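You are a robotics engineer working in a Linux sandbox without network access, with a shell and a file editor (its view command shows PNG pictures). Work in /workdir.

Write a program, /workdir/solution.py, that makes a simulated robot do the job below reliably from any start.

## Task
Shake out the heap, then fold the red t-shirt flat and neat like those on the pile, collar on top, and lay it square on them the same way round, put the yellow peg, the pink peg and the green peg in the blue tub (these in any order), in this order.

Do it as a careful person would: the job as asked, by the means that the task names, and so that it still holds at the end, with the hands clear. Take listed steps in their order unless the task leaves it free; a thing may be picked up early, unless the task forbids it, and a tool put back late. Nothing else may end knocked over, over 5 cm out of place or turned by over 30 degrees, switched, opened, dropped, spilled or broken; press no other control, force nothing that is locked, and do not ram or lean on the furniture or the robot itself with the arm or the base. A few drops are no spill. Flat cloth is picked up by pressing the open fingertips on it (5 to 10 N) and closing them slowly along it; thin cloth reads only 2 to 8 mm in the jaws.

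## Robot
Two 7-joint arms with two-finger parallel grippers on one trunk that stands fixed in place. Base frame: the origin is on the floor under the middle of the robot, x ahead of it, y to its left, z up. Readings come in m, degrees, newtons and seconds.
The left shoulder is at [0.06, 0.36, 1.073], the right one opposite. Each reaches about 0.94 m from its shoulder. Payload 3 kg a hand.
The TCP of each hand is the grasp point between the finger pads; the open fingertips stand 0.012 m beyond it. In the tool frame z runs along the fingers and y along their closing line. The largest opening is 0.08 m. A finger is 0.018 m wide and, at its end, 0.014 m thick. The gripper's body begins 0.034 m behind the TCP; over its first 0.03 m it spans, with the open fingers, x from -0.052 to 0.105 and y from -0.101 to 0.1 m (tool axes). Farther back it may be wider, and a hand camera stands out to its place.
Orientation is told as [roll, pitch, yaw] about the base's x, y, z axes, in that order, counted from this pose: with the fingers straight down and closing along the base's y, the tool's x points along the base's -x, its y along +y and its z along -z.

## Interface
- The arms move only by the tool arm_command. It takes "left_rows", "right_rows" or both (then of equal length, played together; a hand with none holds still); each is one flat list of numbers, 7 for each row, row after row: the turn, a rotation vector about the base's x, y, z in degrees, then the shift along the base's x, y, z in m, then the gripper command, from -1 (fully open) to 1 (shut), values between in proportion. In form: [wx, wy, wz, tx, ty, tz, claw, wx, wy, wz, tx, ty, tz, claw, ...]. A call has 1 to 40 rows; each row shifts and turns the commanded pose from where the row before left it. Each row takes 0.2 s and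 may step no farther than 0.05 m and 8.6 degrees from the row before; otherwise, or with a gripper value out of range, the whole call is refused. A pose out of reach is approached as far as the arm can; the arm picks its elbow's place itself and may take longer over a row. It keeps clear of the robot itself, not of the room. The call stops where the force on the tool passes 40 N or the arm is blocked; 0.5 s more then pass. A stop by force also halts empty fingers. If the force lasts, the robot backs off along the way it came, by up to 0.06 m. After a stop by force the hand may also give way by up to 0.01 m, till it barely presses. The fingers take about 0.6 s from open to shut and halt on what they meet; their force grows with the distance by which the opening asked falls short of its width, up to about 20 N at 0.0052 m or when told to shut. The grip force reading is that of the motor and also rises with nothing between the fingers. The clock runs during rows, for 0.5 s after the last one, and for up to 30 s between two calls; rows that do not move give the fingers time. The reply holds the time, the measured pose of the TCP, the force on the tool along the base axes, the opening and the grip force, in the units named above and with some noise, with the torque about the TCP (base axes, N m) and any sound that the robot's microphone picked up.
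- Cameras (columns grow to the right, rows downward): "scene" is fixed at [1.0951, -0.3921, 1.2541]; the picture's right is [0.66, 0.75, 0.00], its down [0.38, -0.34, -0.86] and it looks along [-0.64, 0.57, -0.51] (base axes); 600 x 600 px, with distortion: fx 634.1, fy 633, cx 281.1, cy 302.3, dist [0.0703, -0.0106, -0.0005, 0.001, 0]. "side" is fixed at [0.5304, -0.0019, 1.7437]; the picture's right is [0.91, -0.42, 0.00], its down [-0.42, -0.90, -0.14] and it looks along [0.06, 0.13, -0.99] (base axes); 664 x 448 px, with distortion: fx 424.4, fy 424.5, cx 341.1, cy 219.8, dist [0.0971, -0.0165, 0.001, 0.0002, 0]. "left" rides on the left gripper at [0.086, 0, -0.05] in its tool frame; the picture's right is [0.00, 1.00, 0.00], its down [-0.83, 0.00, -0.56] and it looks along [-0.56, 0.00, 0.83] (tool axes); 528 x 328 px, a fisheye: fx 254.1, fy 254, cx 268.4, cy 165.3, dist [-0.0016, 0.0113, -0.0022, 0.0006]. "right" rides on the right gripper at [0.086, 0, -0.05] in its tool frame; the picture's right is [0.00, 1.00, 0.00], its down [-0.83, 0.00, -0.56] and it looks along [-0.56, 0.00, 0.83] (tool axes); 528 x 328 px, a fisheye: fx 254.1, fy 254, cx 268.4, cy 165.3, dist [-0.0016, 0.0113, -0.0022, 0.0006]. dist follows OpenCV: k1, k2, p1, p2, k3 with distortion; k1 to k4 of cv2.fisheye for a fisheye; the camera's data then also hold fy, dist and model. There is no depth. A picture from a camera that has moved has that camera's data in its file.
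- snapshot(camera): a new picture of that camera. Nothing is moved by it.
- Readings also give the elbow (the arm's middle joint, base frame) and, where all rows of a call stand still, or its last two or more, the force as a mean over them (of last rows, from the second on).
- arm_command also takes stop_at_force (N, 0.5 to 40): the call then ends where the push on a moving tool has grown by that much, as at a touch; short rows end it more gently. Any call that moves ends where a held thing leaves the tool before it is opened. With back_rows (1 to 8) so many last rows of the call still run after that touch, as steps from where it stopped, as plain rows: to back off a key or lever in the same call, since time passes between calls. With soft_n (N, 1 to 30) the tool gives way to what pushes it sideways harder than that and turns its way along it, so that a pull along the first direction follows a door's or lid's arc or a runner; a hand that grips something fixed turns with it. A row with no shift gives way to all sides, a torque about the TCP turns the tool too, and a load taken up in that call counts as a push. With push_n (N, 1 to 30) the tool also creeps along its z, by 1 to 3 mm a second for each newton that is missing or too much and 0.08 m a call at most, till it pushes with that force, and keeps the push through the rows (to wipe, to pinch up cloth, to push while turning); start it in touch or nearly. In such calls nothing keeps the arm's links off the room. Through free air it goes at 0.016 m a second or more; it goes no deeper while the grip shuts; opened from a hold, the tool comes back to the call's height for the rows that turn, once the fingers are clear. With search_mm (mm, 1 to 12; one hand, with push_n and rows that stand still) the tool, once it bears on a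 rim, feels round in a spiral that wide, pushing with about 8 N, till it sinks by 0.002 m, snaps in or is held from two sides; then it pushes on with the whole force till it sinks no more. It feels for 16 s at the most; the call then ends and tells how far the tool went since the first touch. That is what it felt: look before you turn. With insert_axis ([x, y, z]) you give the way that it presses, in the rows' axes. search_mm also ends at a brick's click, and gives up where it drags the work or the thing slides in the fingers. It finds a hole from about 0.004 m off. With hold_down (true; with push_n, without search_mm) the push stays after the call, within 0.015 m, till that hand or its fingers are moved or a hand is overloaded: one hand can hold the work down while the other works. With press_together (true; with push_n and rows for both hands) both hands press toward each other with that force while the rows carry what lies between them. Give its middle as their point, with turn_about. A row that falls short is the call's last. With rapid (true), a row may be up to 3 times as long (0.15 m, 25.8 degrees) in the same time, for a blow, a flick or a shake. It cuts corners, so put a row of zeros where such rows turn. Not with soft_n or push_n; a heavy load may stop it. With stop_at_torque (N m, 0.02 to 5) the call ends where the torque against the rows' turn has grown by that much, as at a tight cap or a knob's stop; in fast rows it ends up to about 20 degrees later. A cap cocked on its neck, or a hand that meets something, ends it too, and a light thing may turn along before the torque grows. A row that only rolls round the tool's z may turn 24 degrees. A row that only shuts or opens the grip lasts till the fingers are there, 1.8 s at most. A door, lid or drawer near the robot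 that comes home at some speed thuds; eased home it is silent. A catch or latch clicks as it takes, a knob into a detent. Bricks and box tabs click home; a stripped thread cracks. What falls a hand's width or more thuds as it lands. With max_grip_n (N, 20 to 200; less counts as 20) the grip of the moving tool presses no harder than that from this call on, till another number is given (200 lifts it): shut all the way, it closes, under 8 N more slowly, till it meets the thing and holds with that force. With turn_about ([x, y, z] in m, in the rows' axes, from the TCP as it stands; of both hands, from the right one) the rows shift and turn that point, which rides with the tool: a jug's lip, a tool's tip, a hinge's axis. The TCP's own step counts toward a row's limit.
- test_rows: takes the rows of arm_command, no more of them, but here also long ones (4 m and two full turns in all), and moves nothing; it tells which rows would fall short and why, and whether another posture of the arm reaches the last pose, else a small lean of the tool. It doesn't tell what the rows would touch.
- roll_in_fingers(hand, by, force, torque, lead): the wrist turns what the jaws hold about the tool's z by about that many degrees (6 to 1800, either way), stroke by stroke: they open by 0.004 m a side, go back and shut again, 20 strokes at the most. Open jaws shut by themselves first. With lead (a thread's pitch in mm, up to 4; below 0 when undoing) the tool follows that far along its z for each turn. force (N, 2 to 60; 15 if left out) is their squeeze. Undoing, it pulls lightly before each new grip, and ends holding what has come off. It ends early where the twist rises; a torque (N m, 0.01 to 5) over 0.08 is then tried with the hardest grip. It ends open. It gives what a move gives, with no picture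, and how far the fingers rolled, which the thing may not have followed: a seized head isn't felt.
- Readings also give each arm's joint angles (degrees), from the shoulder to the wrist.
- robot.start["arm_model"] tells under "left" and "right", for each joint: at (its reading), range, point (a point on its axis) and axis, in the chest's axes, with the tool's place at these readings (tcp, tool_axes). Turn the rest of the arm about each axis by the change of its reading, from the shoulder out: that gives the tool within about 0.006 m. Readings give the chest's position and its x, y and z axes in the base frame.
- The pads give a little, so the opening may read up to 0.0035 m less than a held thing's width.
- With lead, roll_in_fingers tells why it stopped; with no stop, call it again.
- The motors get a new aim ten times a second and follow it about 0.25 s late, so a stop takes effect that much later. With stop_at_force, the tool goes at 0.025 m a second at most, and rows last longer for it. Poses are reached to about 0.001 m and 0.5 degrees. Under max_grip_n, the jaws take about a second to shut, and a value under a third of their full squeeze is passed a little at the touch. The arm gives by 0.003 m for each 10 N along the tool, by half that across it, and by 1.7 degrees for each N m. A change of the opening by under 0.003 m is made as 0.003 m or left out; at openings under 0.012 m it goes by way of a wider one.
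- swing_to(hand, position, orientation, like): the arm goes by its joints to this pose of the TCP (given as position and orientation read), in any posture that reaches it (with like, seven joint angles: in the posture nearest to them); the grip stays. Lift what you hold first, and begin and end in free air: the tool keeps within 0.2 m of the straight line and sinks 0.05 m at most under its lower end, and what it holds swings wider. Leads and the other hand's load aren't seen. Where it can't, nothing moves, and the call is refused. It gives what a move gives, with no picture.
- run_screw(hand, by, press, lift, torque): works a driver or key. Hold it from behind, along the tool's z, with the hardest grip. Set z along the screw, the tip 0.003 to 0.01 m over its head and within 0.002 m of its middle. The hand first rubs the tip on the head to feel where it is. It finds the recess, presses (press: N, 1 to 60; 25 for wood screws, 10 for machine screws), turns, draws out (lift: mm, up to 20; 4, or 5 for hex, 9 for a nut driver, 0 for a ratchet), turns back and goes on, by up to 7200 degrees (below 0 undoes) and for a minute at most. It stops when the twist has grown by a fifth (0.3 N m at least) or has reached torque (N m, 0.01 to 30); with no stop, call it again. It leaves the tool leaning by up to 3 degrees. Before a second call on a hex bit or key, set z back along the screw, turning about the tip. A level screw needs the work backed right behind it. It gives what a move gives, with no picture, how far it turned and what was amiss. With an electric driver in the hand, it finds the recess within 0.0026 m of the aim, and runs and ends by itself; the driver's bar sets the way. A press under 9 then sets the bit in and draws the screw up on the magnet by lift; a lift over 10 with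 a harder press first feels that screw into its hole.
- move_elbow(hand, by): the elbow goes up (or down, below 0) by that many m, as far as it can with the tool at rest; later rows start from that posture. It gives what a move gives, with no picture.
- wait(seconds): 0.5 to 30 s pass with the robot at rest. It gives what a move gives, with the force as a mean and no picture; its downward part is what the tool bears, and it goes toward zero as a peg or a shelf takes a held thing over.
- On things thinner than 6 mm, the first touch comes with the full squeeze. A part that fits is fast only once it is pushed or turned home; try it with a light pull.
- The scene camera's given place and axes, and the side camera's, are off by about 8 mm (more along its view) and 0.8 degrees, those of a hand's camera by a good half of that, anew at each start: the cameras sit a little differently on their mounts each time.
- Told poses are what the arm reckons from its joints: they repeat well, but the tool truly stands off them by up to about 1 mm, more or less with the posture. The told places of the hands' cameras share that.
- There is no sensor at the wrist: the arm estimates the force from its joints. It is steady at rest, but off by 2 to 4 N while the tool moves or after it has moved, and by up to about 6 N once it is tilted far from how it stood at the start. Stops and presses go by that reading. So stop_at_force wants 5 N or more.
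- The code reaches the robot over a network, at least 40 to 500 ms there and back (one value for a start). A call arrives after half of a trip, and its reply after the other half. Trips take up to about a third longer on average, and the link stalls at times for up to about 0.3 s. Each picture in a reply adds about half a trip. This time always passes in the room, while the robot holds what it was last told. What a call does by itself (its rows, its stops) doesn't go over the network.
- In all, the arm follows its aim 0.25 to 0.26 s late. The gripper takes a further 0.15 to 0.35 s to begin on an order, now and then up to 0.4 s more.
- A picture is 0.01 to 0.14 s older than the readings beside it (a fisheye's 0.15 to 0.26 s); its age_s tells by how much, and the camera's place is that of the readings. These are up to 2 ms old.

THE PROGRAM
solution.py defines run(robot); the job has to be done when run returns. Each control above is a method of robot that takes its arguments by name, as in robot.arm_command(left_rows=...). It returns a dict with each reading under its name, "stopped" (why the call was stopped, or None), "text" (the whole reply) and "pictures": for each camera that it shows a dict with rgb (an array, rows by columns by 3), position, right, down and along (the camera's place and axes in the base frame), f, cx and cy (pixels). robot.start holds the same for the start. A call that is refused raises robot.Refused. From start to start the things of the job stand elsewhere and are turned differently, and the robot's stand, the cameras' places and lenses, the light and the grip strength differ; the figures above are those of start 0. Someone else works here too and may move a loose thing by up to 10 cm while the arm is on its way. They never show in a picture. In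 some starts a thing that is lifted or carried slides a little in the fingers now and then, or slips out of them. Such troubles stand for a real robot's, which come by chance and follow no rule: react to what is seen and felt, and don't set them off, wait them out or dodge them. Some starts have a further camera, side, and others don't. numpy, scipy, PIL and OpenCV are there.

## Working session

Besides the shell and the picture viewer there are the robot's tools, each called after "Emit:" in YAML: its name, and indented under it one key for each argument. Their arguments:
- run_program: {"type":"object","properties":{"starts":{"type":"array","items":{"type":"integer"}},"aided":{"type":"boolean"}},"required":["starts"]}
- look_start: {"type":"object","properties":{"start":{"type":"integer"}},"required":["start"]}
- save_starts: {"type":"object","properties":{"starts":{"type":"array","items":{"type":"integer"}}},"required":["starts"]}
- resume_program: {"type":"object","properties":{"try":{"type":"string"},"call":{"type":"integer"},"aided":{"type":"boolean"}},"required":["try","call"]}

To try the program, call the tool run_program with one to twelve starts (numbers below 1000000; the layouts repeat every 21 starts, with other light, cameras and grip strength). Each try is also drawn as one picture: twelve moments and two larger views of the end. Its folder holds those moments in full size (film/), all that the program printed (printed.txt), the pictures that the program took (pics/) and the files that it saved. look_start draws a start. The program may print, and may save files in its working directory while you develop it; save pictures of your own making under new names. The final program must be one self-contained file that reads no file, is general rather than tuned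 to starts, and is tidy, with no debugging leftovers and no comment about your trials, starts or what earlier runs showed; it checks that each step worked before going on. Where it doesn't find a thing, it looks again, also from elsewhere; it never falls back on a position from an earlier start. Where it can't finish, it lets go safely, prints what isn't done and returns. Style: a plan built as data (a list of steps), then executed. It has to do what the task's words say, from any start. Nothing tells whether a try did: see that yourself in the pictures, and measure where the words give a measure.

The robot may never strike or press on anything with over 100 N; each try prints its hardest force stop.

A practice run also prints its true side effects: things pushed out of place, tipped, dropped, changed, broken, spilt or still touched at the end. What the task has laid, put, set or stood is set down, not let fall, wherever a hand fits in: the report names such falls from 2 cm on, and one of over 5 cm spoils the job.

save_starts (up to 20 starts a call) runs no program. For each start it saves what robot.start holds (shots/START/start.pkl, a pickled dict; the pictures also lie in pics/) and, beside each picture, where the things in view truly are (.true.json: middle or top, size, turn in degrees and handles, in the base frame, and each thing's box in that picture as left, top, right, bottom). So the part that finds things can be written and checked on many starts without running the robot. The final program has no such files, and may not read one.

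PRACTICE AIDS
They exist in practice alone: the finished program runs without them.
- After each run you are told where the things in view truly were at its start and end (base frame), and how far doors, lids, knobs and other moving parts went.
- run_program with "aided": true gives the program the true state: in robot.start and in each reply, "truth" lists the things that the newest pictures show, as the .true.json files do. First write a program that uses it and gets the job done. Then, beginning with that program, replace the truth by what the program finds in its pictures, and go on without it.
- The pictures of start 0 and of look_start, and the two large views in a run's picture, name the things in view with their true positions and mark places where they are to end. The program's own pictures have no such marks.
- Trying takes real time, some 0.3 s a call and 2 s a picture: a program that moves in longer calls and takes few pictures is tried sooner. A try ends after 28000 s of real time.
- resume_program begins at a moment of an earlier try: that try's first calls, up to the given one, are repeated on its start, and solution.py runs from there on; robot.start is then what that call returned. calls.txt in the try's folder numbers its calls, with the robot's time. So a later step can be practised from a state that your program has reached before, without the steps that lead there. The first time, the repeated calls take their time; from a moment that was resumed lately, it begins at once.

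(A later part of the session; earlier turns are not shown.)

```bash
cd /workdir; cat src/g_pile.py; cat dev/devlog.py
```

```text
# ---------------------------------------------------------------------- pile
# The pile stands beyond the right hand's reach, and a folded shirt keeps its shape only in two
# hands. So the pile is drawn nearer to take the shirt, and then pushed back to its place.
# A place of the pile is [x, y, heading of its collars].

PUSH_LEAN = 22                   # keeps the hand off the shirt, and the fingertips low on the bottom one
PUSH_STEP = 0.02
# The direction of a push is counted from that heading; offset is to the left of the pile's middle, and lean outward.
Push = collections.namedtuple("Push", "hand side offset gap lean", defaults=[FULL_GAP, 0.0])
PUSHES = [Push("left", 0, 0.0), Push("left", 0, -0.03), Push("right", 0, 0.0),
          Push("left", -90, -0.085, 0.0, 6.0), Push("left", -90, -0.085, 0.0, 16.0),
          *(Push(hand, 90, offset) for hand in HANDS for offset in (0.0, 0.02, 0.038))]
NEW_PUSH = 0.012                 # the cost of setting a hand to the pile; all costs are like metres off home
GYRATION = (PILE_SIZE ** 2).sum() / 12
FARTHEST = 0.9                   # from its shoulder, a hand still lays a packet down


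def pile_map(at):
    return polygon(rim_points(at, PILE_SIZE))


def bare_pile_in(station, views):
    """The place of the pile with nothing on it, or None."""
    mask = largest(opened(footprint(views, station.top + 0.028, station.top + 0.04, lambda view: view.colour("green")), 0.02))
    if not 0.7 < area(mask) / PILE_SIZE.prod() < 1.2:
        return None
    centre, angle, _ = rectangle(mask, 0.0 if station.pile is None else station.pile[2])
    return np.append(centre + 0.005 * towards(angle), angle)


def top_shirt_in(station, views):
    """The place of the red shirt on the pile, or None."""
    mask = shirt_map(views, station.top + PILE_HEIGHT + 0.018)
    if not 0.7 < area(mask) / PILE_SIZE.prod() < 1.4:
        return None
    centre, angle, _ = rectangle(mask, station.pile[2])
    return np.append(centre, angle)


def find_pile(station, near):
    """Look for the tub with the pegs beside it, and for the pile; chart them."""
    stacked = station.under_shirt is not None
    station.arms.move({"right": station.aside("right")}, gaps=dict.fromkeys(HANDS, FULL_GAP))
    look_for(station, "left", lambda views: tub_in(station, views), "tub",
             (station.edge + 0.16, station.lane[1] + 0.07), yaw=0.0, height=0.42)
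    station.unchart("low things")
    station.chart("pegs", pegs_in(station, station.views, PEGS), PEG_HEIGHT)
    finder = top_shirt_in if stacked else bare_pile_in
    station.pile = look_for(station, "left", lambda views: finder(station, views), "pile", near, yaw=0.0, height=0.38)
    if stacked:
        station.pile += station.under_shirt
    note('PILE', station.pile, truth('folded green t-shirt', station), truth('folded blue t-shirt', station))  #dev
    station.chart("pile", pile_map(station.pile), STACK_HEIGHT if stacked else PILE_HEIGHT)


def room_for_pile(station, *left_out):
    """A map of the distance from all else on the table."""
    return signed_distance(np.any([mask for name, (mask, _) in station.things.items() if name not in ("pile", *left_out)], axis=0))


def crowding(room, at):
    """A cost for the pile's being too near other things at these places."""
    near = np.maximum(0.012 - sample(room, rim_points(at, PILE_SIZE)).min(axis=-1), 0.0)
    return near + 50 * near ** 2


def from_home(station, at):
    """A cost for the pile's being left at these places."""
    away, turned = np.linalg.norm(at[..., :2] - station.home[:2], axis=-1), np.abs(at[..., 2] - station.home[2])
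    return away + 5 * np.maximum(away - 0.025, 0) + 0.0005 * turned + 0.008 * np.maximum(turned - 17, 0)


def push_poses(station, push, at):
    """The poses with both fingertips against the pile at these places."""
    onward, across = towards(at[..., 2] + push.side), towards(at[..., 2] + push.side + 90)
    cos, sin = towards(PUSH_LEAN)
    xy = at[..., :2] + across * push.offset - onward * (PILE_SIZE[abs(push.side) // 90] / 2 + 0.006 + TIP * sin)
    yaw = at[..., 2] + push.side - 180 * (push.hand == "left" and push.side == 90)
    z = station.top + 0.003 + TIP * cos + 0.009 * sin + 0.014 * np.radians(push.lean)
    return pose(xy, z, yaw, onward * PUSH_LEAN + towards(at[..., 2]) * push.lean)


def pushed(push, at):
    """The places that one step of a push can lead to, with its force anywhere between the fingertips."""
    turns = np.degrees(-(push.offset + np.linspace(-0.35, 0.35, 5) * push.gap) * PUSH_STEP / GYRATION)
    shifts = PUSH_STEP * towards(at[..., 2:] + push.side + turns / 2)
    return at[..., None, :] + np.insert(shifts, 2, turns, axis=-1)


class WaysHome:
    """For a grid of places of the pile, what it costs to push it home from there."""

    SPACING = np.array([0.01, 0.0125, 4.0])

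    def __init__(self, station):
        heights = station.heights_without("pile", "packet")
        self.station, self.heights = station, (heights, cv2.erode(heights, disc(0.008)))
        self.corner = np.array([station.edge + 0.15, min(station.mid, 0.0) - 0.06, -40.0])
        ticks = map(np.arange, self.corner, station.home + (0.05, 0.06, 20.0), self.SPACING)
        self.places = np.stack(np.meshgrid(*ticks, indexing="ij"), axis=-1)
        crowd = crowding(room_for_pile(station, "packet"), self.places)
        strains = {push: self.strain(push, self.places) + 0.5 * crowd for push in PUSHES}
        self.cost = from_home(station, self.places) + crowd
        self.with_hand = {push: self.cost + strains[push] for push in PUSHES}
        nexts = {push: pushed(push, self.places) for push in PUSHES}
        for _ in range(int(0.5 / PUSH_STEP)):
            for push in PUSHES:
                onward = self.onward(push, self.places, nexts[push]).min(axis=-1)
                self.with_hand[push] = strains[push] + np.minimum(self.cost, onward)
                self.cost = np.minimum(self.cost, self.with_hand[push] + NEW_PUSH)

    def value(self, table, at):
        return ndimage.map_coordinates(table, np.moveaxis((at - self.corner) / self.SPACING, -1, 0), order=1, cval=1.0)

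    def strain(self, push, at):
        """A cost for the hand's being hardly within reach, or too near other things."""
        poses = push_poses(self.station, push, at)
        short = np.maximum(0.004 - self.station.arms.limb(push.hand, poses)[2], 0.0)
        near, nearer = (~self.station.clears(poses, heights) for heights in self.heights)
        return np.minimum(200 * short ** 2, 0.3) + 0.01 * near + 0.2 * nearer

    def onward(self, push, at, nexts):
        return self.value(self.with_hand[push], nexts) + 0.0005 + 0.0002 * np.abs(nexts[..., 2] - at[..., 2:])

    def first_push(self, at):
        """The push to begin with and the places that it leads through, or None if none is worth its cost."""
        costs = {push: self.strain(push, at[None])[0] + self.onward(push, at, pushed(push, at)).min() for push in PUSHES}
        push, way = min(costs, key=costs.get), [at]
        if costs[push] + NEW_PUSH > from_home(self.station, at):
            return None
        while len(way) < 30:
            nexts = pushed(push, way[-1])
            onward = self.onward(push, way[-1], nexts)
            if len(way) > 1 and onward.min() > self.value(self.cost, way[-1][None])[0]:
                break
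            way.append(nexts[onward.argmin()])
        return push, np.array(way)


def stacking_place(station):
    """A place of the pile that both hands reach, and from near which it can be pushed home."""
    ways = WaysHome(station)
    at = ways.places
    far = at[..., :2] + PACKET_WAY[0][0] * towards(at[..., 2])
    farthest = np.max([np.linalg.norm(far + CLAMP_SPAN / 2 * towards(at[..., 2] + 90 * SIDE[h]) - station.arms.shoulder(h)[:2], axis=-1)
                       for h in HANDS], axis=0)
    costs = (ndimage.uniform_filter(ways.cost, 3) + 2 * crowding(room_for_pile(station), at) + 10 * np.maximum(farthest - FARTHEST, 0)
             + 0.0003 * np.abs(at[..., 2]) + (np.abs(at[..., 2]) > 22))
    note('SERIES', at.reshape(-1, 3)[costs.argmin()], [costs.min()], ways.cost.flat[costs.argmin()])  #dev
    return at.reshape(-1, 3)[costs.argmin()]


def drag_pile(station, goal):
    """Press both fingertips on the bare pile, and draw it round what is in the way."""
    arms, room, start = station.arms, room_for_pile(station), station.pile
    share = np.linspace(0, 1, 13)[:, None]
    bulges = np.array(list(itertools.product(np.arange(-0.08, 0.081, 0.01), np.arange(-0.08, 0.081, 0.02), (-12, -6, 0, 6, 12))))
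    ways = start + (goal - start) * share + 4 * share * (1 - share) * bulges[:, None]
    way = ways[np.argmin(crowding(room, ways).sum(axis=1) + np.abs(bulges) @ (0.08, 0.08, 0.0003))]
    note('DRAG', way[[0, 6, -1]], crowding(room, way).max())  #dev
    for lean in range(12, 25, 4):
        poses = pose(way[:, :2] - 0.045 * towards(way[:, 2]), station.top + PILE_HEIGHT + TIP, way[:, 2], lean * towards(way[:, 2]))
        if arms.reaches("left", poses, 0.005).all():
            break
    arms.move({"left": [shifted(poses[0], dz=0.08), shifted(poses[0], dz=0.012)]}, speed=(0.2, 0.08), gaps={"left": FULL_GAP})
    for push, rows in ((6, 10), (16, 4)):
        arms.jaws({"left": FULL_GAP}, wait_rows=rows, push_n=push)
    arms.move({"left": shifted(poses[1:], dz=arms.pose("left")[2] - poses[0, 2])}, speed=0.04, rest=1, push_n=16)
    arms.move({"left": shifted(arms.pose("left"), dz=0.08)})


def fetch_pile(station):
    """Draw the pile past the tub, till both hands can lay the packet on it."""
    station.chart("packet", opened(station.shirt, 0.01), 0.035)
    find_pile(station, (station.edge + 0.35, station.lane[1] + 0.12) if station.pile is None else station.pile[:2])
    if station.home is None:
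        station.home = station.pile
    goal = stacking_place(station)
    for _ in range(4):
        off = station.pile - goal
        if np.hypot(*off[:2]) < 0.02 and abs(off[2]) < 5 and None not in packet_way(station, station.pile[:2], station.pile[2], PILE_HEIGHT):
            station.unchart("packet")
            return station.look()
        drag_pile(station, goal - np.append(0.008 * unit(off[:2]) + 0.005 * towards(goal[2]), 0.0))
        station.pile = goal
        find_pile(station, goal[:2])
    raise Trouble("the pile can't be brought within reach")


def is_packet(station):
    """The packet's middle, heading and the level that it lies on, if it is whole; or None."""
    on_pile = station.pile is not None and station.shirt.any() and np.linalg.norm(middle(station.shirt) - station.pile[:2]) < 0.07
    shape = packet_shape(station, PILE_HEIGHT * on_pile, station.pile[2] if on_pile else 0.0)
    return shape and (*shape, PILE_HEIGHT * on_pile)


def stack(station):
    """Lift the packet by its fold and lay it on the pile."""
    centre, collar, size, level = is_packet(station)
    at = station.pile
    way = packet_way(station, at[:2] + 0.006 * towards(at[2]), at[2], PILE_HEIGHT)
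    lift_packet(station, centre - towards(collar) * (size[0] / 2 - 0.018), collar, level, 0.05, 4.0,
                (at[:2] + 0.06 * towards(at[2]), at[2], PILE_HEIGHT + 0.285))
    lay_packet(station, way)
    station.arms.move({"right": station.aside("right")}, gaps={"right": FULL_GAP})
    station.shirt = shirt_map(station.look_over("left", at[:2], 0.0, 0.4), station.top + PILE_HEIGHT + 0.018)
    shot(station, 'stacked')  #dev
    note('STACKED', at, _spy[0].truth.get('small red t-shirt'), truth('folded green t-shirt', station))  #dev
    shape = packet_shape(station, PILE_HEIGHT, at[2])
    if shape is None:
        raise Trouble("the shirt has lost its shape")
    own = (outline(opened(station.shirt, 0.01)) - at[:2]) @ turn(at[2])[:2, :2]
    edges = np.array([own.max(axis=0), -own.min(axis=0)]) - PILE_SIZE / 2
    note('EDGES', edges.ravel())  #dev
    if np.abs(edges).max() > 0.023 or abs(shape[1] - at[2]) > 12:
        raise Trouble("the shirt does not lie square on the pile")
    station.under_shirt = at - top_shirt_in(station, station.views)
    station.chart("pile", pile_map(at), STACK_HEIGHT)


def push_pile(station, push, way):
    """Set a hand against the pile, and push it through these places."""
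    arms, hand, poses = station.arms, push.hand, push_poses(station, push, way)
    note('SLIDE', hand, push.side, poses[0], poses[-1], 'goal', way[-1])  #dev
    before, after = (shifted(poses[k], *np.minimum(-0.02 * towards(way[k, 2] + push.side), (0, 1))) for k in (0, -1))
    if not (station.leaves_room(hand, before) and station.leaves_room(hand, after)):
        arms.move({OTHER[hand]: station.aside(OTHER[hand])})
    arms.move({hand: [shifted(before, dx=-0.03, dz=0.16), shifted(before, dz=0.08), shifted(before, dz=0.012), before]},
              speed=(0.22, 0.2, 0.1, 0.03), gaps={hand: push.gap})
    arms.move({hand: [*poses, after, shifted(after, dx=-0.02, dz=0.14)]}, speed=[0.055] * (len(way) + 1) + [0.15])
    station.pile = way[-1]


def return_pile(station):
    """Push the pile round the tub to where it stood."""
    for _ in range(7):
        find_pile(station, station.pile[:2])
        push = from_home(station, station.pile) > 2 * NEW_PUSH and WaysHome(station).first_push(station.pile)
        if not push:
            break
        push_pile(station, *push)
    if np.linalg.norm(station.pile[:2] - station.home[:2]) > 0.046 or abs(station.pile[2] - station.home[2]) > 27:
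        raise Trouble("the pile is not back in its place")


def clear_lane(station):
    """Get the shirt off the pile and the pile home, if it has been fetched, and chart the lane."""
    arms = station.arms
    if station.pile is not None and np.linalg.norm(station.pile[:2] - station.home[:2]) > 0.04:
        near_pile = station.shirt & grown(pile_map(station.pile), 0.02)
        if area(near_pile) > 0.0005:
            places = MAP_XY[opened(station.shirt, 0.015)]
            xy = places[np.linalg.norm(places - middle(station.shirt) + (0.03, 0.02), axis=1).argmin()]
            arms.move({"left": station.aside("left")})
            pinch_ends(station, {"right": (arms.leaning("right", xy, station.top + sample(station.heights, [xy])[0] + 0.025, 90.0), 90.0)}, 0.07)
            place = np.array([station.edge + 0.12, station.lane[0] + 0.13])
            arms.move({"right": [holding(station, "right", *way) for way in ((xy, 0.45), (place, 0.45), (place, 0.06))]}, speed=0.15)
            release(station, ["right"])
        return_pile(station)
    station.find_lane()


import time, pickle, traceback
_log=open('log.txt','w'); _t0=time.time(); _n=[0]; _spy=[None]
np.set_printoptions(precision=3,suppress=True,linewidth=200)
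def note(*a): print(*a,file=_log,flush=True)
def truth(name,st):
    t=_spy[0].truth.get(name)
    if t is None: return None
    return 'truly', turn(-st.arms.frame)@t['centre'], t.get('yaw',0)-st.arms.frame
class Spy:
    def __init__(s,r): s.r=r; s.start=r.start; s.Refused=r.Refused; s.n=0; s.truth={t['name']:t for t in r.start.get('truth',[])}; s.t=r.start['time_s']; _spy[0]=s
    def __getattr__(s,name):
        def f(**k):
            r=getattr(s.r,name)(**k); s.n+=1
            s.truth.update({t['name']:t for t in r.get('truth',[])})
            if 'left_position' in r:
                s.t=r['time_s']
                o={a:b for a,b in k.items() if 'rows' not in a}
                note(f"  #{s.n} t={r['time_s']} w={time.time()-_t0:.0f} {o or ''}",*[f"{h[0].upper()}{np.array(r[h+'_position'])}{np.array(r[h+'_orientation']).round().astype(int)}F{np.array(r[h+'_force'])} {r[h+'_finger_gap']*1000:.1f}mm {r[h+'_grip_force']}N E{np.array(r[h+'_elbow']).round(2)} J{np.array(r[h+'_joint angles']).round().astype(int)}" for h in HANDS if h+'_rows' in k or name!='arm_command'],(r['stopped'] or '')[:120], r['text'].split('time_s')[0][:240].strip() if not r['stopped'] else '')
            return r
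        return f
    def own(s):
        t=s.truth.get('small red t-shirt')
        return None if t is None else np.array(t['own_corners']+[t['neck']])
def shot(st,tag):
    _n[0]+=1; v=st.robot.snapshot(camera='scene')['pictures']['scene']; cv2.imwrite(f'v{_n[0]:02d}_{tag}.jpg',v['rgb'][...,::-1])
def dump(tag,st,mask=None):
    _n[0]+=1; name=f'v{_n[0]:02d}_{tag}'; views=st.views; z=st.top+0.006; own=_spy[0].own()
    if own is not None: own=own@turn(st.arms.frame)
    note('DUMP',name,'call',_spy[0].n,'' if mask is None else f'area {area(mask):.4f}')
    pickle.dump(dict(views=[v.picture for v in views],clear=[np.packbits(v.clear) for v in views],z=z,frame=st.arms.frame,own=own,truth=_spy[0].truth,edge=st.edge,lane=st.lane),open(name+'.pkl','wb'))
    acc=np.zeros((*MAP_XY.shape[:2],3)); W=np.zeros(MAP_XY.shape[:2])+1e-9
    for v in views:
        rgb,c=v.from_above(z,v.picture['rgb'],v.clear); w=c/(np.linalg.norm(MAP_XY-v.position[:2],axis=2)**2+0.05)**6
        acc+=rgb*w[...,None]; W+=w
    im=np.ascontiguousarray((acc/W[...,None]).astype(np.uint8)[...,::-1])
    if mask is not None and mask.any(): cv2.polylines(im,[cell_of(outline(mask)).astype(np.int32)],True,(255,255,255),1)
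    cv2.drawContours(im,cv2.findContours((st.heights>0).astype(np.uint8),cv2.RETR_LIST,cv2.CHAIN_APPROX_NONE)[0],-1,(0,200,255),1)
    if own is not None and mask is not None:
        for p in own: cv2.circle(im,tuple(int(x) for x in cell_of(np.array(p))),4,(255,255,0),1)
    cv2.imwrite(name+'.jpg',im[50:400,190:720][::-1,::-1])
```

```bash
cd /workdir; for s in 38 35 36 21 28 29 39 34; do echo == $s; cat runs/043_start$s/printed.txt | head -20; grep -h "EDGES\|SETBACK\|STEP" $(find runs/043_start$s -name log.txt) | cut -c1-200; done; python3 dev/chain.py 043
```

```text
== 38
Done.
STEP find the table and the heap 0.0
STEP shake out the heap 14.4
STEP lay a shoulder of the shirt bare 188.2
STEP spread the shirt out 219.2
STEP smooth it with its chest up 252.2
STEP fold its sides under 292.2
STEP fold it in half 322.0
STEP bring the pile within reach 352.6
STEP lay the shirt on the pile 389.7
EDGES [-0.011 -0.004 -0.004  0.007]
STEP slide the pile back to its place 421.4
STEP put the yellow peg in the tub 449.5
STEP put the pink peg in the tub 472.1
STEP put the green peg in the tub 495.0
== 35
Done.
STEP find the table and the heap 0.0
STEP shake out the heap 15.4
STEP lay a shoulder of the shirt bare 134.9
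STEP spread the shirt out 168.9
STEP smooth it with its chest up 198.7
STEP fold its sides under 198.7
STEP fold it in half 234.0
STEP bring the pile within reach 266.6
STEP lay the shirt on the pile 308.1
EDGES [ 0.001  0.004 -0.006 -0.   ]
STEP slide the pile back to its place 341.5
STEP put the yellow peg in the tub 396.6
STEP put the pink peg in the tub 424.1
STEP put the green peg in the tub 448.7
== 36
Done.
STEP find the table and the heap 0.0
STEP shake out the heap 18.6
STEP lay a shoulder of the shirt bare 158.2
STEP spread the shirt out 192.1
STEP smooth it with its chest up 229.3
STEP fold its sides under 279.5
STEP fold it in half 320.4
STEP bring the pile within reach 360.0
STEP lay the shirt on the pile 406.2
EDGES [-0.011 -0.004  0.015  0.011]
STEP slide the pile back to its place 443.1
STEP put the yellow peg in the tub 477.1
STEP put the pink peg in the tub 506.1
STEP put the green peg in the tub 534.2
== 21
Done.
STEP find the table and the heap 0.0
STEP shake out the heap 14.0
STEP lay a shoulder of the shirt bare 132.7
STEP spread the shirt out 162.8
STEP smooth it with its chest up 198.9
STEP fold its sides under 198.9
STEP fold it in half 236.9
STEP bring the pile within reach 268.5
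STEP lay the shirt on the pile 309.9
EDGES [-0.002 -0.002 -0.013  0.005]
STEP slide the pile back to its place 348.3
STEP put the yellow peg in the tub 420.7
STEP put the pink peg in the tub 451.9
STEP put the green peg in the tub 475.4
== 28
Setback at 'shake out the heap': the left hand can't get at the shirt
Done.
STEP find the table and the heap 0.0
STEP shake out the heap 15.1
SETBACK shake out the heap the left hand can't get at the shirt
STEP shake out the heap 59.1
STEP lay a shoulder of the shirt bare 368.1
STEP spread the shirt out 397.7
STEP smooth it with its chest up 428.8
STEP fold its sides under 428.8
STEP fold it in half 462.8
STEP bring the pile within reach 493.3
STEP lay the shirt on the pile 534.4
EDGES [-0.007 -0.014  0.002  0.014]
STEP slide the pile back to its place 568.1
STEP put the yellow peg in the tub 624.4
STEP put the pink peg in the tub 652.2
STEP put the green peg in the tub 676.0
== 29
Setback at 'spread the shirt out': the shirt does not lie as this step needs
Setback at 'shake out the heap': the left hand can't get at the shirt
Not done: shake out the heap; lay a shoulder of the shirt bare; spread the shirt out; smooth it with its chest up; fold its sides under; fold it in half; bring the pile within reach; lay the shirt on the pile; slide the pile back to its place; put the yellow peg in the tub; put the pink peg in the tub; put the green peg in the tub
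STEP find the table and the heap 0.0
STEP shake out the heap 15.9
STEP lay a shoulder of the shirt bare 422.1
STEP spread the shirt out 457.2
SETBACK spread the shirt out the shirt does not lie as this step needs
STEP shake out the heap 474.9
SETBACK shake out the heap the left hand can't get at the shirt
== 39
Setback at 'bring the pile within reach': stopped in row 2 (left hand): the force on the tool passed its limit at 40 N (the readings are from after the stop); the commanded pose is now the measured one
Setback at 'bring the pile within reach': stopped in row 2 (left hand): the force on the tool passed its limit at 40 N (the readings are from after the stop); the commanded pose is now the measured one
Not done: bring the pile within reach; lay the shirt on the pile; slide the pile back to its place; put the yellow peg in the tub; put the pink peg in the tub; put the green peg in the tub
STEP find the table and the heap 0.0
STEP shake out the heap 15.5
STEP lay a shoulder of the shirt bare 135.8
STEP spread the shirt out 171.3
STEP smooth it with its chest up 202.6
STEP fold its sides under 202.6
STEP fold it in half 238.9
STEP bring the pile within reach 272.2
SETBACK bring the pile within reach stopped in row 2 (left hand): the force on the tool passed its limit at 40 N (the readings are from after the stop); the commanded pose is now the measured one
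STEP bring the pile within reach 303.9
SETBACK bring the pile within reach stopped in row 2 (left hand): the force on the tool passed its limit at 40 N (the readings are from after the stop); the commanded pose is now the measured one
== 34
Setback at 'spread the shirt out': the left hand has no cloth
Setback at 'bring the pile within reach': the shirt does not lie as this step needs
Not done: bring the pile within reach; lay the shirt on the pile; slide the pile back to its place; put the yellow peg in the tub; put the pink peg in the tub; put the green peg in the tub
STEP find the table and the heap 0.0
STEP shake out the heap 16.8
STEP lay a shoulder of the shirt bare 145.7
STEP spread the shirt out 181.8
SETBACK spread the shirt out the left hand has no cloth
STEP shake out the heap 216.2
STEP lay a shoulder of the shirt bare 346.7
STEP spread the shirt out 379.5
STEP smooth it with its chest up 413.5
STEP fold its sides under 456.0
STEP fold it in half 492.4
STEP bring the pile within reach 528.5
SETBACK bring the pile within reach the shirt does not lie as this step needs
```

View /workdir/dev/m.jpg

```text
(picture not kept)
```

```bash
cd /workdir; ls runs/043_start35 runs/043_start35/* | head -80; cat dev/chain.py; cat dev/seq.py
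```

```text
runs/043_start35/calls.txt
runs/043_start35/film.png
runs/043_start35/log.txt
runs/043_start35/printed.txt
runs/043_start35/solution.py
runs/043_start35/v01_first.jpg
runs/043_start35/v01_first.pkl
runs/043_start35/v02_lane.jpg
runs/043_start35/v02_lane.pkl
runs/043_start35/v03_lane.jpg
runs/043_start35/v03_lane.pkl
runs/043_start35/v04_look.jpg
runs/043_start35/v04_look.pkl
runs/043_start35/v05_look.jpg
runs/043_start35/v05_look.pkl
runs/043_start35/v06_look.jpg
runs/043_start35/v06_look.pkl
runs/043_start35/v07_look.jpg
runs/043_start35/v07_look.pkl
runs/043_start35/v08_look.jpg
runs/043_start35/v08_look.pkl
runs/043_start35/v09_look.jpg
runs/043_start35/v09_look.pkl
runs/043_start35/v10_look.jpg
runs/043_start35/v10_look.pkl
runs/043_start35/v11_hang.jpg
runs/043_start35/v12_look.jpg
runs/043_start35/v12_look.pkl
runs/043_start35/v13_over.jpg
runs/043_start35/v13_over.pkl
runs/043_start35/v14_over.jpg
runs/043_start35/v14_over.pkl
runs/043_start35/v15_over.jpg
runs/043_start35/v15_over.pkl
runs/043_start35/v16_over.jpg
runs/043_start35/v16_over.pkl
runs/043_start35/v17_look.jpg
runs/043_start35/v17_look.pkl
runs/043_start35/v18_hang.jpg
runs/043_start35/v19_over.jpg
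runs/043_start35/v19_over.pkl
runs/043_start35/v20_stacked.jpg
runs/043_start35/v21_over.jpg
runs/043_start35/v21_over.pkl
runs/043_start35/v22_over.jpg
runs/043_start35/v22_over.pkl
runs/043_start35/v23_over.jpg
runs/043_start35/v23_over.pkl
runs/043_start35/v24_over.jpg
runs/043_start35/v24_over.pkl
runs/043_start35/v25_over.jpg
runs/043_start35/v25_over.pkl
runs/043_start35/v26_over.jpg
runs/043_start35/v26_over.pkl
runs/043_start35/v27_over.jpg
runs/043_start35/v27_over.pkl
runs/043_start35/v28_hover.jpg
runs/043_start35/v28_hover.pkl
runs/043_start35/v29_over.jpg
runs/043_start35/v29_over.pkl
runs/043_start35/v30_over.jpg
runs/043_start35/v30_over.pkl
runs/043_start35/v31_hover.jpg
runs/043_start35/v31_hover.pkl
runs/043_start35/v32_over.jpg
runs/043_start35/v32_over.pkl
runs/043_start35/v33_over.jpg
runs/043_start35/v33_over.pkl
runs/043_start35/v34_hover.jpg
runs/043_start35/v34_hover.pkl
runs/043_start35/v35_over.jpg
runs/043_start35/v35_over.pkl
runs/043_start35/v36_end.jpg

runs/043_start35:
calls.txt
film
film.png
log.txt
pics
"""chain.py RUN [starts]: last flat, strip, packet and the view on the pile"""
exec(open('/workdir/dev/seq.py').read().split("if __name__")[0])
ims=[]
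for d in sorted(glob.glob(f'/workdir/runs/{sys.argv[1]}*'),key=lambda d:int(d.split('start')[1])):
    if len(sys.argv)>2 and d.split('start')[1] not in sys.argv[2:]: continue
    ev=events(d)
    for i,e in enumerate(ev):
        if e[3]=='fold' and e[4]:
            row=[zoom(*x[:3]) for x in ev[i-1:i+2] if x[0].endswith('look.pkl')]
            nxt=[k for k in range(i+1,len(ev)) if ev[k][3] in('shake',)]; stop=nxt[0] if nxt else len(ev)
            o=[x for x in ev[i:stop] if x[3]=='lay' and x[0].endswith('over.pkl')]
            if o:
                st=station_of(o[0][0]); v=st.views[0]; c=middle(shirt_map(st.views,st.top+0.06))
                g=np.stack(np.meshgrid((HH/2-np.arange(HH))*0.001+c[0],(WW/2-np.arange(WW))*0.001+c[1],indexing='ij'),-1)
                im=cv2.remap(v.picture['rgb'],v.pixel(np.dstack([g,np.full((HH,WW),st.top+0.055)])).astype(np.float32),None,cv2.INTER_CUBIC)[...,::-1].astype(float)
                row.append(np.clip(im+1.5*(cv2.GaussianBlur(im,(0,0),1.2)-cv2.GaussianBlur(im,(0,0),9)),0,255).astype(np.uint8))
            ims+=(row+[np.zeros((HH,WW,3),np.uint8)]*4)[:4]
k=float(os.environ.get('K',1)); sheet([cv2.resize(i,None,fx=k,fy=k,interpolation=cv2.INTER_AREA) for i in ims],4 if k>0.7 else 8)
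"""seq.py cols  run_dir:first-last ... : zoomed looks with the pinches that follow each"""
exec(open('/workdir/dev/lib.py').read())
import sys
K=0.00135; HH,WW=330,400
def zoom(f,marks=(),text=''):
    st=station_of(f); z=st.top+0.008; c=np.array([st.edge+0.195,np.mean(st.lane)])
    g=np.stack(np.meshgrid((HH/2-np.arange(HH))*K+c[0],(WW/2-np.arange(WW))*K+c[1],indexing='ij'),-1)
    acc=np.zeros((HH,WW,3)); W=np.zeros((HH,WW))+1e-12
    for v in st.views:
        uv=v.pixel(np.dstack([g,np.full((HH,WW),z)])).astype(np.float32)
        w=cv2.remap(v.clear.astype(np.float32),uv,None,cv2.INTER_LINEAR)+1e-4
        w=w/(np.linalg.norm(g-v.position[:2],axis=2)**2+0.05)**6
        acc+=cv2.remap(v.picture['rgb'],uv,None,cv2.INTER_CUBIC)*w[...,None]; W+=w
    im=(acc/W[...,None])[...,::-1]
    im=np.clip(im+2.2*(cv2.GaussianBlur(im,(0,0),1.2)-cv2.GaussianBlur(im,(0,0),9)),0,255).astype(np.uint8).copy()
    px=lambda p: tuple(int(x) for x in ((HH/2,WW/2)-(np.array(p[:2])-c)/K)[::-1])
    if st.own is not None:
        for k,p in enumerate(st.own): cv2.circle(im,px(p),4,(255,255,0) if k<2 else (0,255,0),1)
    for h,xy,yaw in marks:
        xy=(turn(-st.arms.frame)@xy)[:2]; d=towards(yaw-st.arms.frame+90)*0.02; cv2.line(im,px(xy-d),px(xy+d),(255,255,255) if h=='L' else (0,0,0),2)
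    cv2.putText(im,f.split('/')[-2][4:]+'/'+f.split('/')[-1][:3]+' '+text,(3,13),0,0.45,(0,255,255),1); return im
def events(d):
    out=[]; step=''; pend=''
    for l in open(d+'/log.txt'):
        if l.startswith('STEP'): step=l.split()[1]
        if l.startswith('HANG'): pend+=' H%.2f'%float(l.split()[1])
        if l.startswith('DUMP'): out.append([d+'/'+l.split()[1]+'.pkl',[],step+pend,step,bool(pend)]); pend=''
        if "'push_n'" in l and out:
            for h,a,b in re.findall(r' ([LR])\[([^]]*)\]\[([^]]*)\]',l): out[-1][1].append((h,np.array(a.split(),float),float(b.split()[2])))
    return out
if __name__=='__main__':
    ims=[]
    for a in sys.argv[2:]:
        d,r=a.split(':'); lo,hi=map(int,r.split('-')) if '-' in r else (int(r),int(r))
        ims+=[zoom(*e[:3]) for e in events('/workdir/runs/'+d.replace('_','_start')) if lo<=int(e[0].split('/')[-1][1:].split('_')[0])<=hi]
    sheet(ims,int(sys.argv[1]))
```

View /workdir/runs/043_start35/film.png

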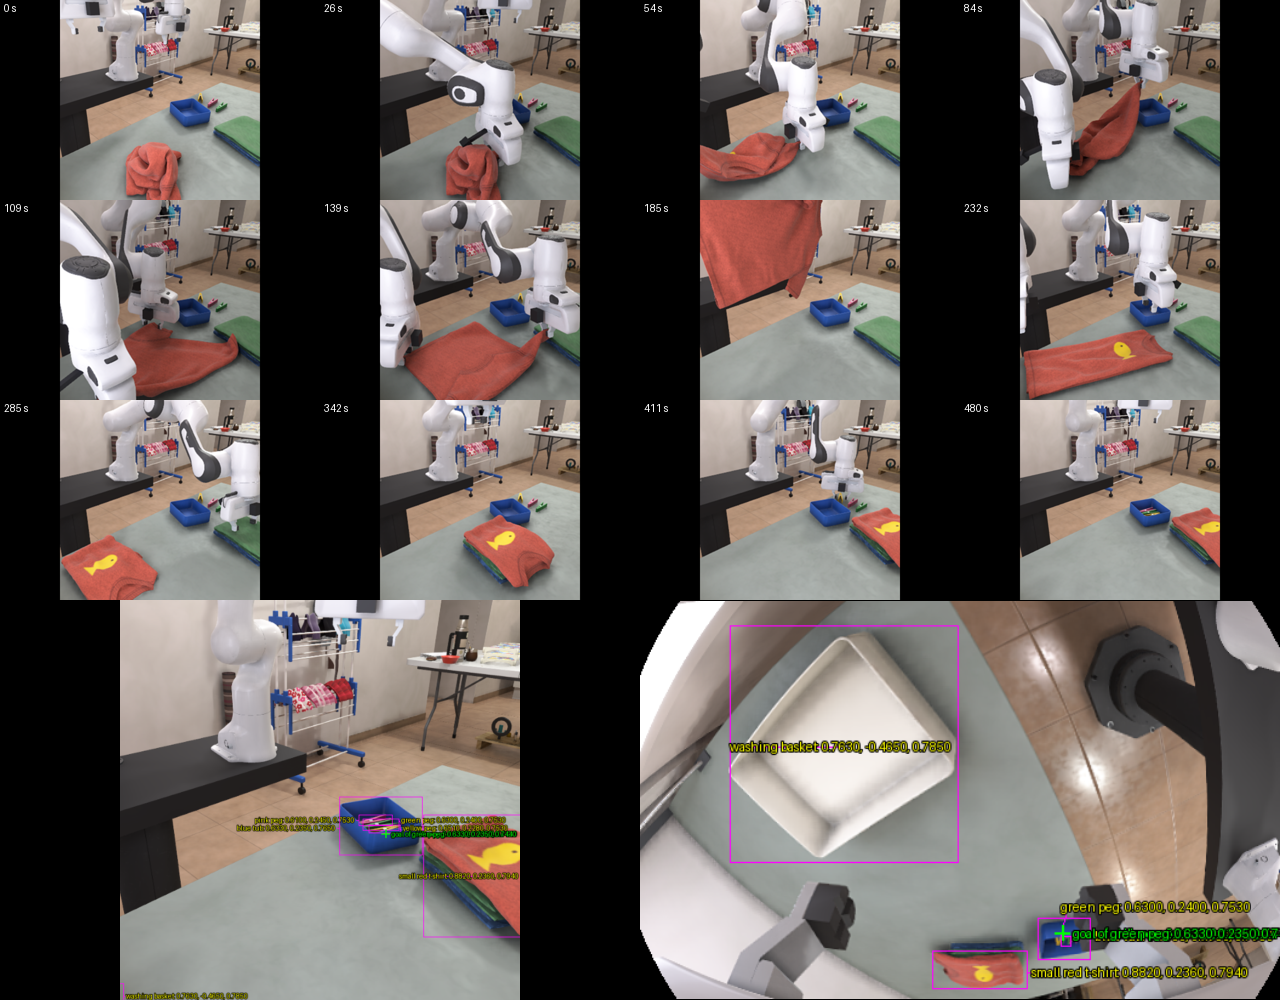

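```bash
cd /workdir; awk '/STEP bring/{f=1} f' runs/043_start39/log.txt | cut -c1-330 | head -50
```

```text
STEP bring the pile within reach 272.2
SHAPE [ 0.658 -0.173] 0.0 [0.236 0.182] fill 0.871 print [0.004 0.008] 0.003
  #108 t=275.1 w=1725  R[ 0.545 -0.48   1.12 ][ 0  0 60]F[0.1 0.3 0.2] 80.2mm 0.1N E[ 0.08 -0.38  1.4 ] J[  4 -11 -17 123  -3  67 -72]  
  #109 t=278.4 w=1728  L[0.548 0.184 1.16 ][0 0 0]F[1.5 0.4 1. ] 80.2mm 0.0N E[0.09 0.34 1.4 ] J[  2  -8  16 114   2  74  18]  
DUMP v13_over call 110 
TUB [0.617 0.186] 15.255120277404785 [0.137 0.121] None
  #111 t=281.1 w=1731  L[0.751 0.234 1.118][0 0 0]F[ 1.1  0.7 -0.2] 80.2mm 0.1N E[0.28 0.34 1.31] J[ 1 29 12 72 -6 80 13]  
DUMP v14_over call 112 
PILE [ 0.886  0.281 -6.789] None None
SERIES [ 0.775  0.02  -8.   ] [np.float64(0.14320955731810392)] 0.12696592715753385
DRAG [[ 0.886  0.281 -6.789]
 [ 0.896  0.147 -7.394]
 [ 0.767  0.013 -8.   ]] 0.009756967
  #113 t=289.1 w=1741  L[0.841 0.286 0.807][  0 -12  -7]F[ 0.7 -0.7  1.1] 80.2mm 0.0N E[0.37 0.36 1.18] J[ -2  57  10  74 -12  38   5]  
  #114 t=292.0 w=1743 {'push_n': 6} L[0.843 0.285 0.794][  0 -12  -7]F[0.7 0.3 2.4] 80.2mm 0.0N E[0.37 0.36 1.17] J[ -2  59  10  72 -12  38   5]  
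  #115 t=293.7 w=1746 {'push_n': 16} L[0.845 0.285 0.79 ][  0 -12  -6]F[-3.9  1.7 12.2] 80.2mm 0.1N E[0.38 0.36 1.16] J[ -2  60  10  71 -12  38   5]  
  #116 t=294.6 w=1749 {'push_n': 16} L[0.846 0.284 0.791][  0 -12  -7]F[-1.8  1.5  7. ] 80.2mm 0.1N E[0.38 0.35 1.16] J[ -2  60  10  70 -12  38   5] stopped in row 2 (left hand): the force on the tool passed its limit at 40 N (the readings are from after the stop); the 
SETBACK bring the pile within reach stopped in row 2 (left hand): the force on the tool passed its limit at 40 N (the readings are from after the stop); the commanded pose is now the measured one
  #117 t=295.5 w=1750  L[0.846 0.284 0.791][  0 -12  -7]F[-1.7  1.6  6.8] 80.2mm 0.1N E[0.38 0.35 1.16] J[ -2  60  10  70 -12  38   5]  
  #118 t=297.0 w=1752  L[0.846 0.285 0.888][  0 -12  -7]F[-0.5  1.3  0.8] 80.2mm 0.0N E[0.36 0.36 1.21] J[ -2  50  11  74 -11  45   4]  
  #119 t=299.4 w=1753  L[0.545 0.24  1.12 ][  0   0 -60]F[0.3 0.9 0.5] 80.2mm 0.1N E[0.08 0.33 1.4 ] J[-10 -11  22 123   4  67 -50]  
  #120 t=300.3 w=1754  R[ 0.545 -0.479  1.12 ][ 0  0 60]F[1.  2.  0.4] 80.2mm 0.1N E[ 0.08 -0.38  1.4 ] J[  4 -11 -17 123  -3  68 -72]  
  #121 t=301.2 w=1755  R[ 0.545 -0.479  1.12 ][ 0  0 60]F[0.9 1.8 0.4] 80.2mm 0.0N E[ 0.08 -0.38  1.4 ] J[  4 -11 -17 123  -3  68 -72]  
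  #122 t=302.1 w=1755  R[ 0.545 -0.479  1.12 ][ 0  0 60]F[1.  1.8 0.4] 80.2mm 0.2N E[ 0.08 -0.38  1.4 ] J[  4 -11 -17 123  -3  68 -72]  
  #123 t=303.9 w=1757  L[0.675 0.081 1.169][  0   0 -90]F[-0.1  0.2  1.4] 80.2mm 0.1N E[0.26 0.31 1.33] J[  3  25  29  73 -12  85 -59] R[ 0.675 -0.32   1.17 ][ 0  0 90]F[0.5 0.8 0.4] 80.2mm 0.1N E[ 0.2  -0.35  1.37] J[ 12  10  -9  91   1  79 -87]  
DUMP v15_look call 125 area 0.0405
SHAPE [ 0.658 -0.174] 0.0 [0.236 0.18 ] fill 0.885 print [0.004 0.009] 0.0031
STEP bring the pile within reach 303.9
SHAPE [ 0.658 -0.174] 0.0 [0.236 0.18 ] fill 0.885 print [0.004 0.009] 0.0031
  #126 t=307.7 w=1763  R[ 0.546 -0.479  1.12 ][ 0  0 60]F[ 0.6  1.  -0.7] 80.2mm 0.1N E[ 0.08 -0.38  1.4 ] J[  4 -11 -16 123  -3  67 -71]  
  #127 t=311.0 w=1765  L[0.549 0.183 1.16 ][0 0 0]F[0.1 1.  1. ] 80.2mm 0.0N E[0.09 0.33 1.4 ] J[ -3  -8  21 114   3  74  18]  
DUMP v16_over call 128 
TUB [0.617 0.186] 14.931416511535645 [0.136 0.121] None
  #129 t=314.1 w=1769  L[0.771 0.282 1.12 ][0 0 0]F[ 1.3 -2.6  1.7] 80.2mm 0.1N E[0.3  0.36 1.3 ] J[ -6  33  18  66 -10  83  11]  
DUMP v17_over call 130 
PILE [ 0.888  0.279 -6.34 ] None None
SERIES [ 0.775  0.02  -8.   ] [np.float64(0.14777299941927685)] 0.1303599249012216
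DRAG [[ 0.888  0.279 -6.34 ]
 [ 0.857  0.106 -7.17 ]
 [ 0.767  0.013 -8.   ]] 0.011249648
  #131 t=322.1 w=1780  L[0.843 0.284 0.806][  0 -12  -7]F[1.3 1.1 1.8] 80.2mm 0.1N E[0.37 0.36 1.17] J[ -4  58  13  73 -16  39   6]  
  #132 t=325.0 w=1782 {'push_n': 6} L[0.846 0.284 0.794][  0 -12  -7]F[1.7 2.7 3.2] 80.2mm 0.2N E[0.37 0.36 1.16] J[ -4  60  13  71 -16  38   6]  
  #133 t=326.6 w=1785 {'push_n': 16} L[0.847 0.283 0.789][  0 -12  -7]F[-3.8  3.6 13.8] 80.2mm 0.0N E[0.38 0.36 1.15] J[ -3  61  12  70 -16  39   6]  
  #134 t=335.3 w=1798 {'push_n': 16} L[0.754 0.036 0.788][  0 -13  -8]F[ 9.8  4.9 18.4] 79.8mm 0.0N E[0.35 0.25 1.18] J[ 19  56   9  79 -19  35  30]  
  #135 t=336.3 w=1800 {'push_n': 16} L[0.752 0.035 0.79 ][  0 -12  -7]F[0.  1.5 8.2] 79.8mm 0.0N E[0.35 0.25 1.18] J[ 19  56   9  79 -18  35  30] stopped in row 2 (left hand): the force on the tool passed its limit at 40 N (the readings are from after the stop); the 
SETBACK bring the pile within reach stopped in row 2 (left hand): the force on the tool passed its limit at 40 N (the readings are from after the stop); the commanded pose is now the measured one
  #136 t=337.2 w=1802  L[0.752 0.035 0.79 ][  0 -12  -7]F[0.3 1.4 8.1] 79.8mm 0.0N E[0.35 0.25 1.18] J[ 19  56   9  79 -18  35  30]  
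  #137 t=338.9 w=1804  L[0.753 0.035 0.888][  0 -12  -7]F[ 1.2 -0.2  0.7] 80.2mm 0.0N E[0.32 0.26 1.24] J[ 18  45  10  82 -16  42  28]  
  #138 t=341.3 w=1806  L[0.545 0.24  1.119][  0   0 -60]F[ 1.5 -0.5 -0.7] 80.2mm 0.0N E[0.08 0.34 1.4 ] J[ -4 -11  17 123   4  67 -49]  
  #139 t=342.9 w=1808  R[ 0.545 -0.48   1.12 ][ 0  0 60]F[ 1.5  1.2 -0.2] 80.2mm 0.0N E[ 0.08 -0.38  1.4 ] J[  4 -11 -16 123  -3  67 -71]  
```

```bash
cd /workdir; for s in 38 36 35 ; do awk '/STEP put the yellow/{f=1} /STEP put the pink/{f=0} f' runs/043_start$s/log.txt | cut -c1-260 | sed 's/E\[.*J\[[^]]*\]//' | head -30; done
```

```text
STEP put the yellow peg in the tub 449.5
  #188 t=450.7 w=2664  L[0.738 0.344 1.07 ][0 0 1]F[1.7 1.6 1.1] 80.0mm 0.2N   
  #189 t=453.9 w=2666  L[0.633 0.464 1.07 ][  0   0 -90]F[ 0.3 -0.1  0.1] 80.0mm 0.1N   
DUMP v28_over call 190 
TUB [0.62  0.372] 2.2906100749969482 [0.137 0.111] None
PEG yellow (array([0.575, 0.501]), np.float64(90.0), array([0.086, 0.03 ])) None
  #191 t=456.1 w=2669  L[0.572 0.513 0.88 ][  0   0 -90]F[1.  0.3 1.7] 80.0mm 0.0N   
DUMP v29_hover call 192 
  #193 t=457.9 w=2671  L[0.572 0.507 0.782][  0   0 -90]F[0.1 0.3 1.7] 40.0mm 0.1N   
  #194 t=460.7 w=2673 {'stop_at_force': 6} L[0.573 0.506 0.756][  0   0 -90]F[0.3 1.3 1.3] 40.0mm 0.1N   
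  #195 t=461.8 w=2674  L[0.573 0.507 0.756][  0   0 -90]F[0.3 1.2 1.1] 18.0mm 33.6N   
  #196 t=464.8 w=2676  L[0.638 0.376 0.813][  0   0 -88]F[-0.7  0.4  0.3] 17.4mm 33.1N   
  #197 t=467.6 w=2679 {'stop_at_force': 6} L[0.638 0.376 0.786][  0   0 -88]F[1.6 1.4 1.3] 17.4mm 33.5N   
  #198 t=469.0 w=2679  L[0.638 0.376 0.786][  0   0 -88]F[1.1 1.1 1.4] 26.4mm 0.1N   
  #199 t=470.1 w=2680  L[0.638 0.377 0.86 ][  0   0 -88]F[-0.6  0.3  1.6] 26.4mm 0.0N   
  #200 t=472.1 w=2681  L[0.618 0.524 1.071][  0   0 -90]F[ 0.7 -0.4 -0.3] 79.7mm 0.1N   
DUMP v30_over call 201 
TUB [0.621 0.372] 2.38594388961792 [0.137 0.112] None
STEP put the yellow peg in the tub 477.1
  #165 t=479.3 w=2614  L[0.758 0.332 1.071][0 0 0]F[ 0.   0.6 -0.2] 79.8mm 0.0N   
  #166 t=482.9 w=2616  L[0.629 0.462 1.071][  0   0 -90]F[0.4 2.4 0.6] 79.8mm 0.1N   
DUMP v26_over call 167 
TUB [0.62  0.337] 3.814074993133545 [0.143 0.118] None
PEG yellow (array([0.545, 0.548]), np.float64(-139.18491363525393), array([0.085, 0.03 ])) None
  #168 t=486.3 w=2619  L[0.544 0.547 0.88 ][   0    0 -139]F[-0.8  0.2 -1.2] 79.8mm 0.0N   
DUMP v27_hover call 169 
  #170 t=489.0 w=2623  L[0.555 0.541 0.783][   0    0 -135]F[0.5 0.8 1. ] 39.8mm 0.2N   
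  #171 t=492.2 w=2626 {'stop_at_force': 6} L[0.555 0.542 0.756][   0    0 -135]F[0.3 1.8 0.2] 39.8mm 0.0N   
  #172 t=493.8 w=2628  L[0.555 0.542 0.756][   0    0 -135]F[0.1 1.8 0.4] 18.2mm 33.4N   
  #173 t=497.6 w=2632  L[0.64  0.337 0.814][  0   0 -86]F[-0.5  1.8  0.7] 18.2mm 33.2N   
  #174 t=500.9 w=2635 {'stop_at_force': 6} L[0.639 0.339 0.787][  0   0 -86]F[-1.1  0.9  0.9] 18.2mm 32.7N   
  #175 t=502.5 w=2637  L[0.639 0.339 0.787][  0   0 -86]F[-1.1  0.1  1.3] 27.0mm 0.0N   
  #176 t=503.9 w=2638  L[0.639 0.339 0.861][  0   0 -86]F[ 0.1  2.1 -1.5] 27.0mm 0.1N   
  #177 t=506.1 w=2641  L[0.62  0.485 1.07 ][  0   0 -90]F[-0.3  0.8 -0.4] 79.8mm 0.2N   
DUMP v28_over call 178 
TUB [0.621 0.337] 4.763641834259033 [0.143 0.118] None
STEP put the yellow peg in the tub 396.6
  #159 t=398.2 w=2085  L[0.767 0.241 1.071][0 0 0]F[-1.5 -1.4  1.4] 80.0mm 0.1N   
  #160 t=401.5 w=2087  L[0.633 0.386 1.071][  0   0 -90]F[ 0.1 -0.1  0.9] 80.0mm 0.0N   
DUMP v27_over call 161 
TUB [0.631 0.233] -22.7509765625 [0.139 0.117] None
PEG yellow (array([0.562, 0.425]), np.float64(119.74488067626953), array([0.092, 0.033])) None
  #162 t=404.3 w=2090  L[0.561 0.424 0.881][  0   0 -60]F[-0.7 -1.9  1.3] 80.0mm 0.0N   
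ELBOW left [ 0.014 -0.097  0.016] [-66.0, 21.2, 57.0, 134.9, -29.9, 37.4, -46.3]
  #163 t=405.6 w=2091 {'hand': 'left', 'by': 0.016159201367995424} L[0.562 0.424 0.881][  0   0 -60]F[-0.1 -2.   0.8] 80.0mm 0.0N  R[ 0.543 -0.453  1.121][ 0  0 60]F[0.6 0.8 0.2] 79.6mm 0.1N E[ 0.07 -0.43  1.39] 
DUMP v28_hover call 164 
  #165 t=407.8 w=2094  L[0.565 0.422 0.783][  0   0 -60]F[-1.  -1.3  1.5] 40.0mm 0.0N   
  #166 t=410.7 w=2096 {'stop_at_force': 6} L[0.566 0.423 0.757][  0   0 -60]F[-0.1 -1.6  2.1] 40.0mm 0.0N   
  #167 t=411.9 w=2098  L[0.566 0.423 0.757][  0   0 -60]F[-0.5 -1.6  2.2] 17.6mm 34.4N   
  #168 t=415.4 w=2103  L[0.65  0.225 0.814][   0    0 -113]F[-0.5 -1.3  2.6] 17.2mm 35.0N   
ELBOW left [-0.021 -0.117  0.028] [-25.8, 41.2, 39.7, 112.2, -39.6, 41.3, -74.6]
  #169 t=416.8 w=2106 {'hand': 'left', 'by': 0.027573907374365936} L[0.649 0.226 0.813][   0    0 -113]F[-1.2 -1.7  1.2] 17.2mm 34.9N  R[ 0.543 -0.453  1.121][ 0  0 60]F[-0.4  2.2  0.3] 79.6mm 0.0N E[ 0.07 -0.43 
  #170 t=419.7 w=2110 {'stop_at_force': 6} L[0.65  0.226 0.788][   0    0 -113]F[-1.9 -1.7  2.3] 17.2mm 34.9N   
  #171 t=421.0 w=2111  L[0.65  0.226 0.788][   0    0 -113]F[-1.8 -1.8  2.8] 26.4mm 0.0N   
  #172 t=422.0 w=2112  L[0.65  0.226 0.86 ][   0    0 -113]F[ 1.  -0.5  0. ] 26.4mm 0.0N   
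  #173 t=424.1 w=2113  L[0.63  0.383 1.071][  0   0 -90]F[ 0.9 -1.2  0. ] 80.0mm 0.0N   
DUMP v29_over call 174 
TUB [0.631 0.233] -23.198593139648438 [0.139 0.116] None
```

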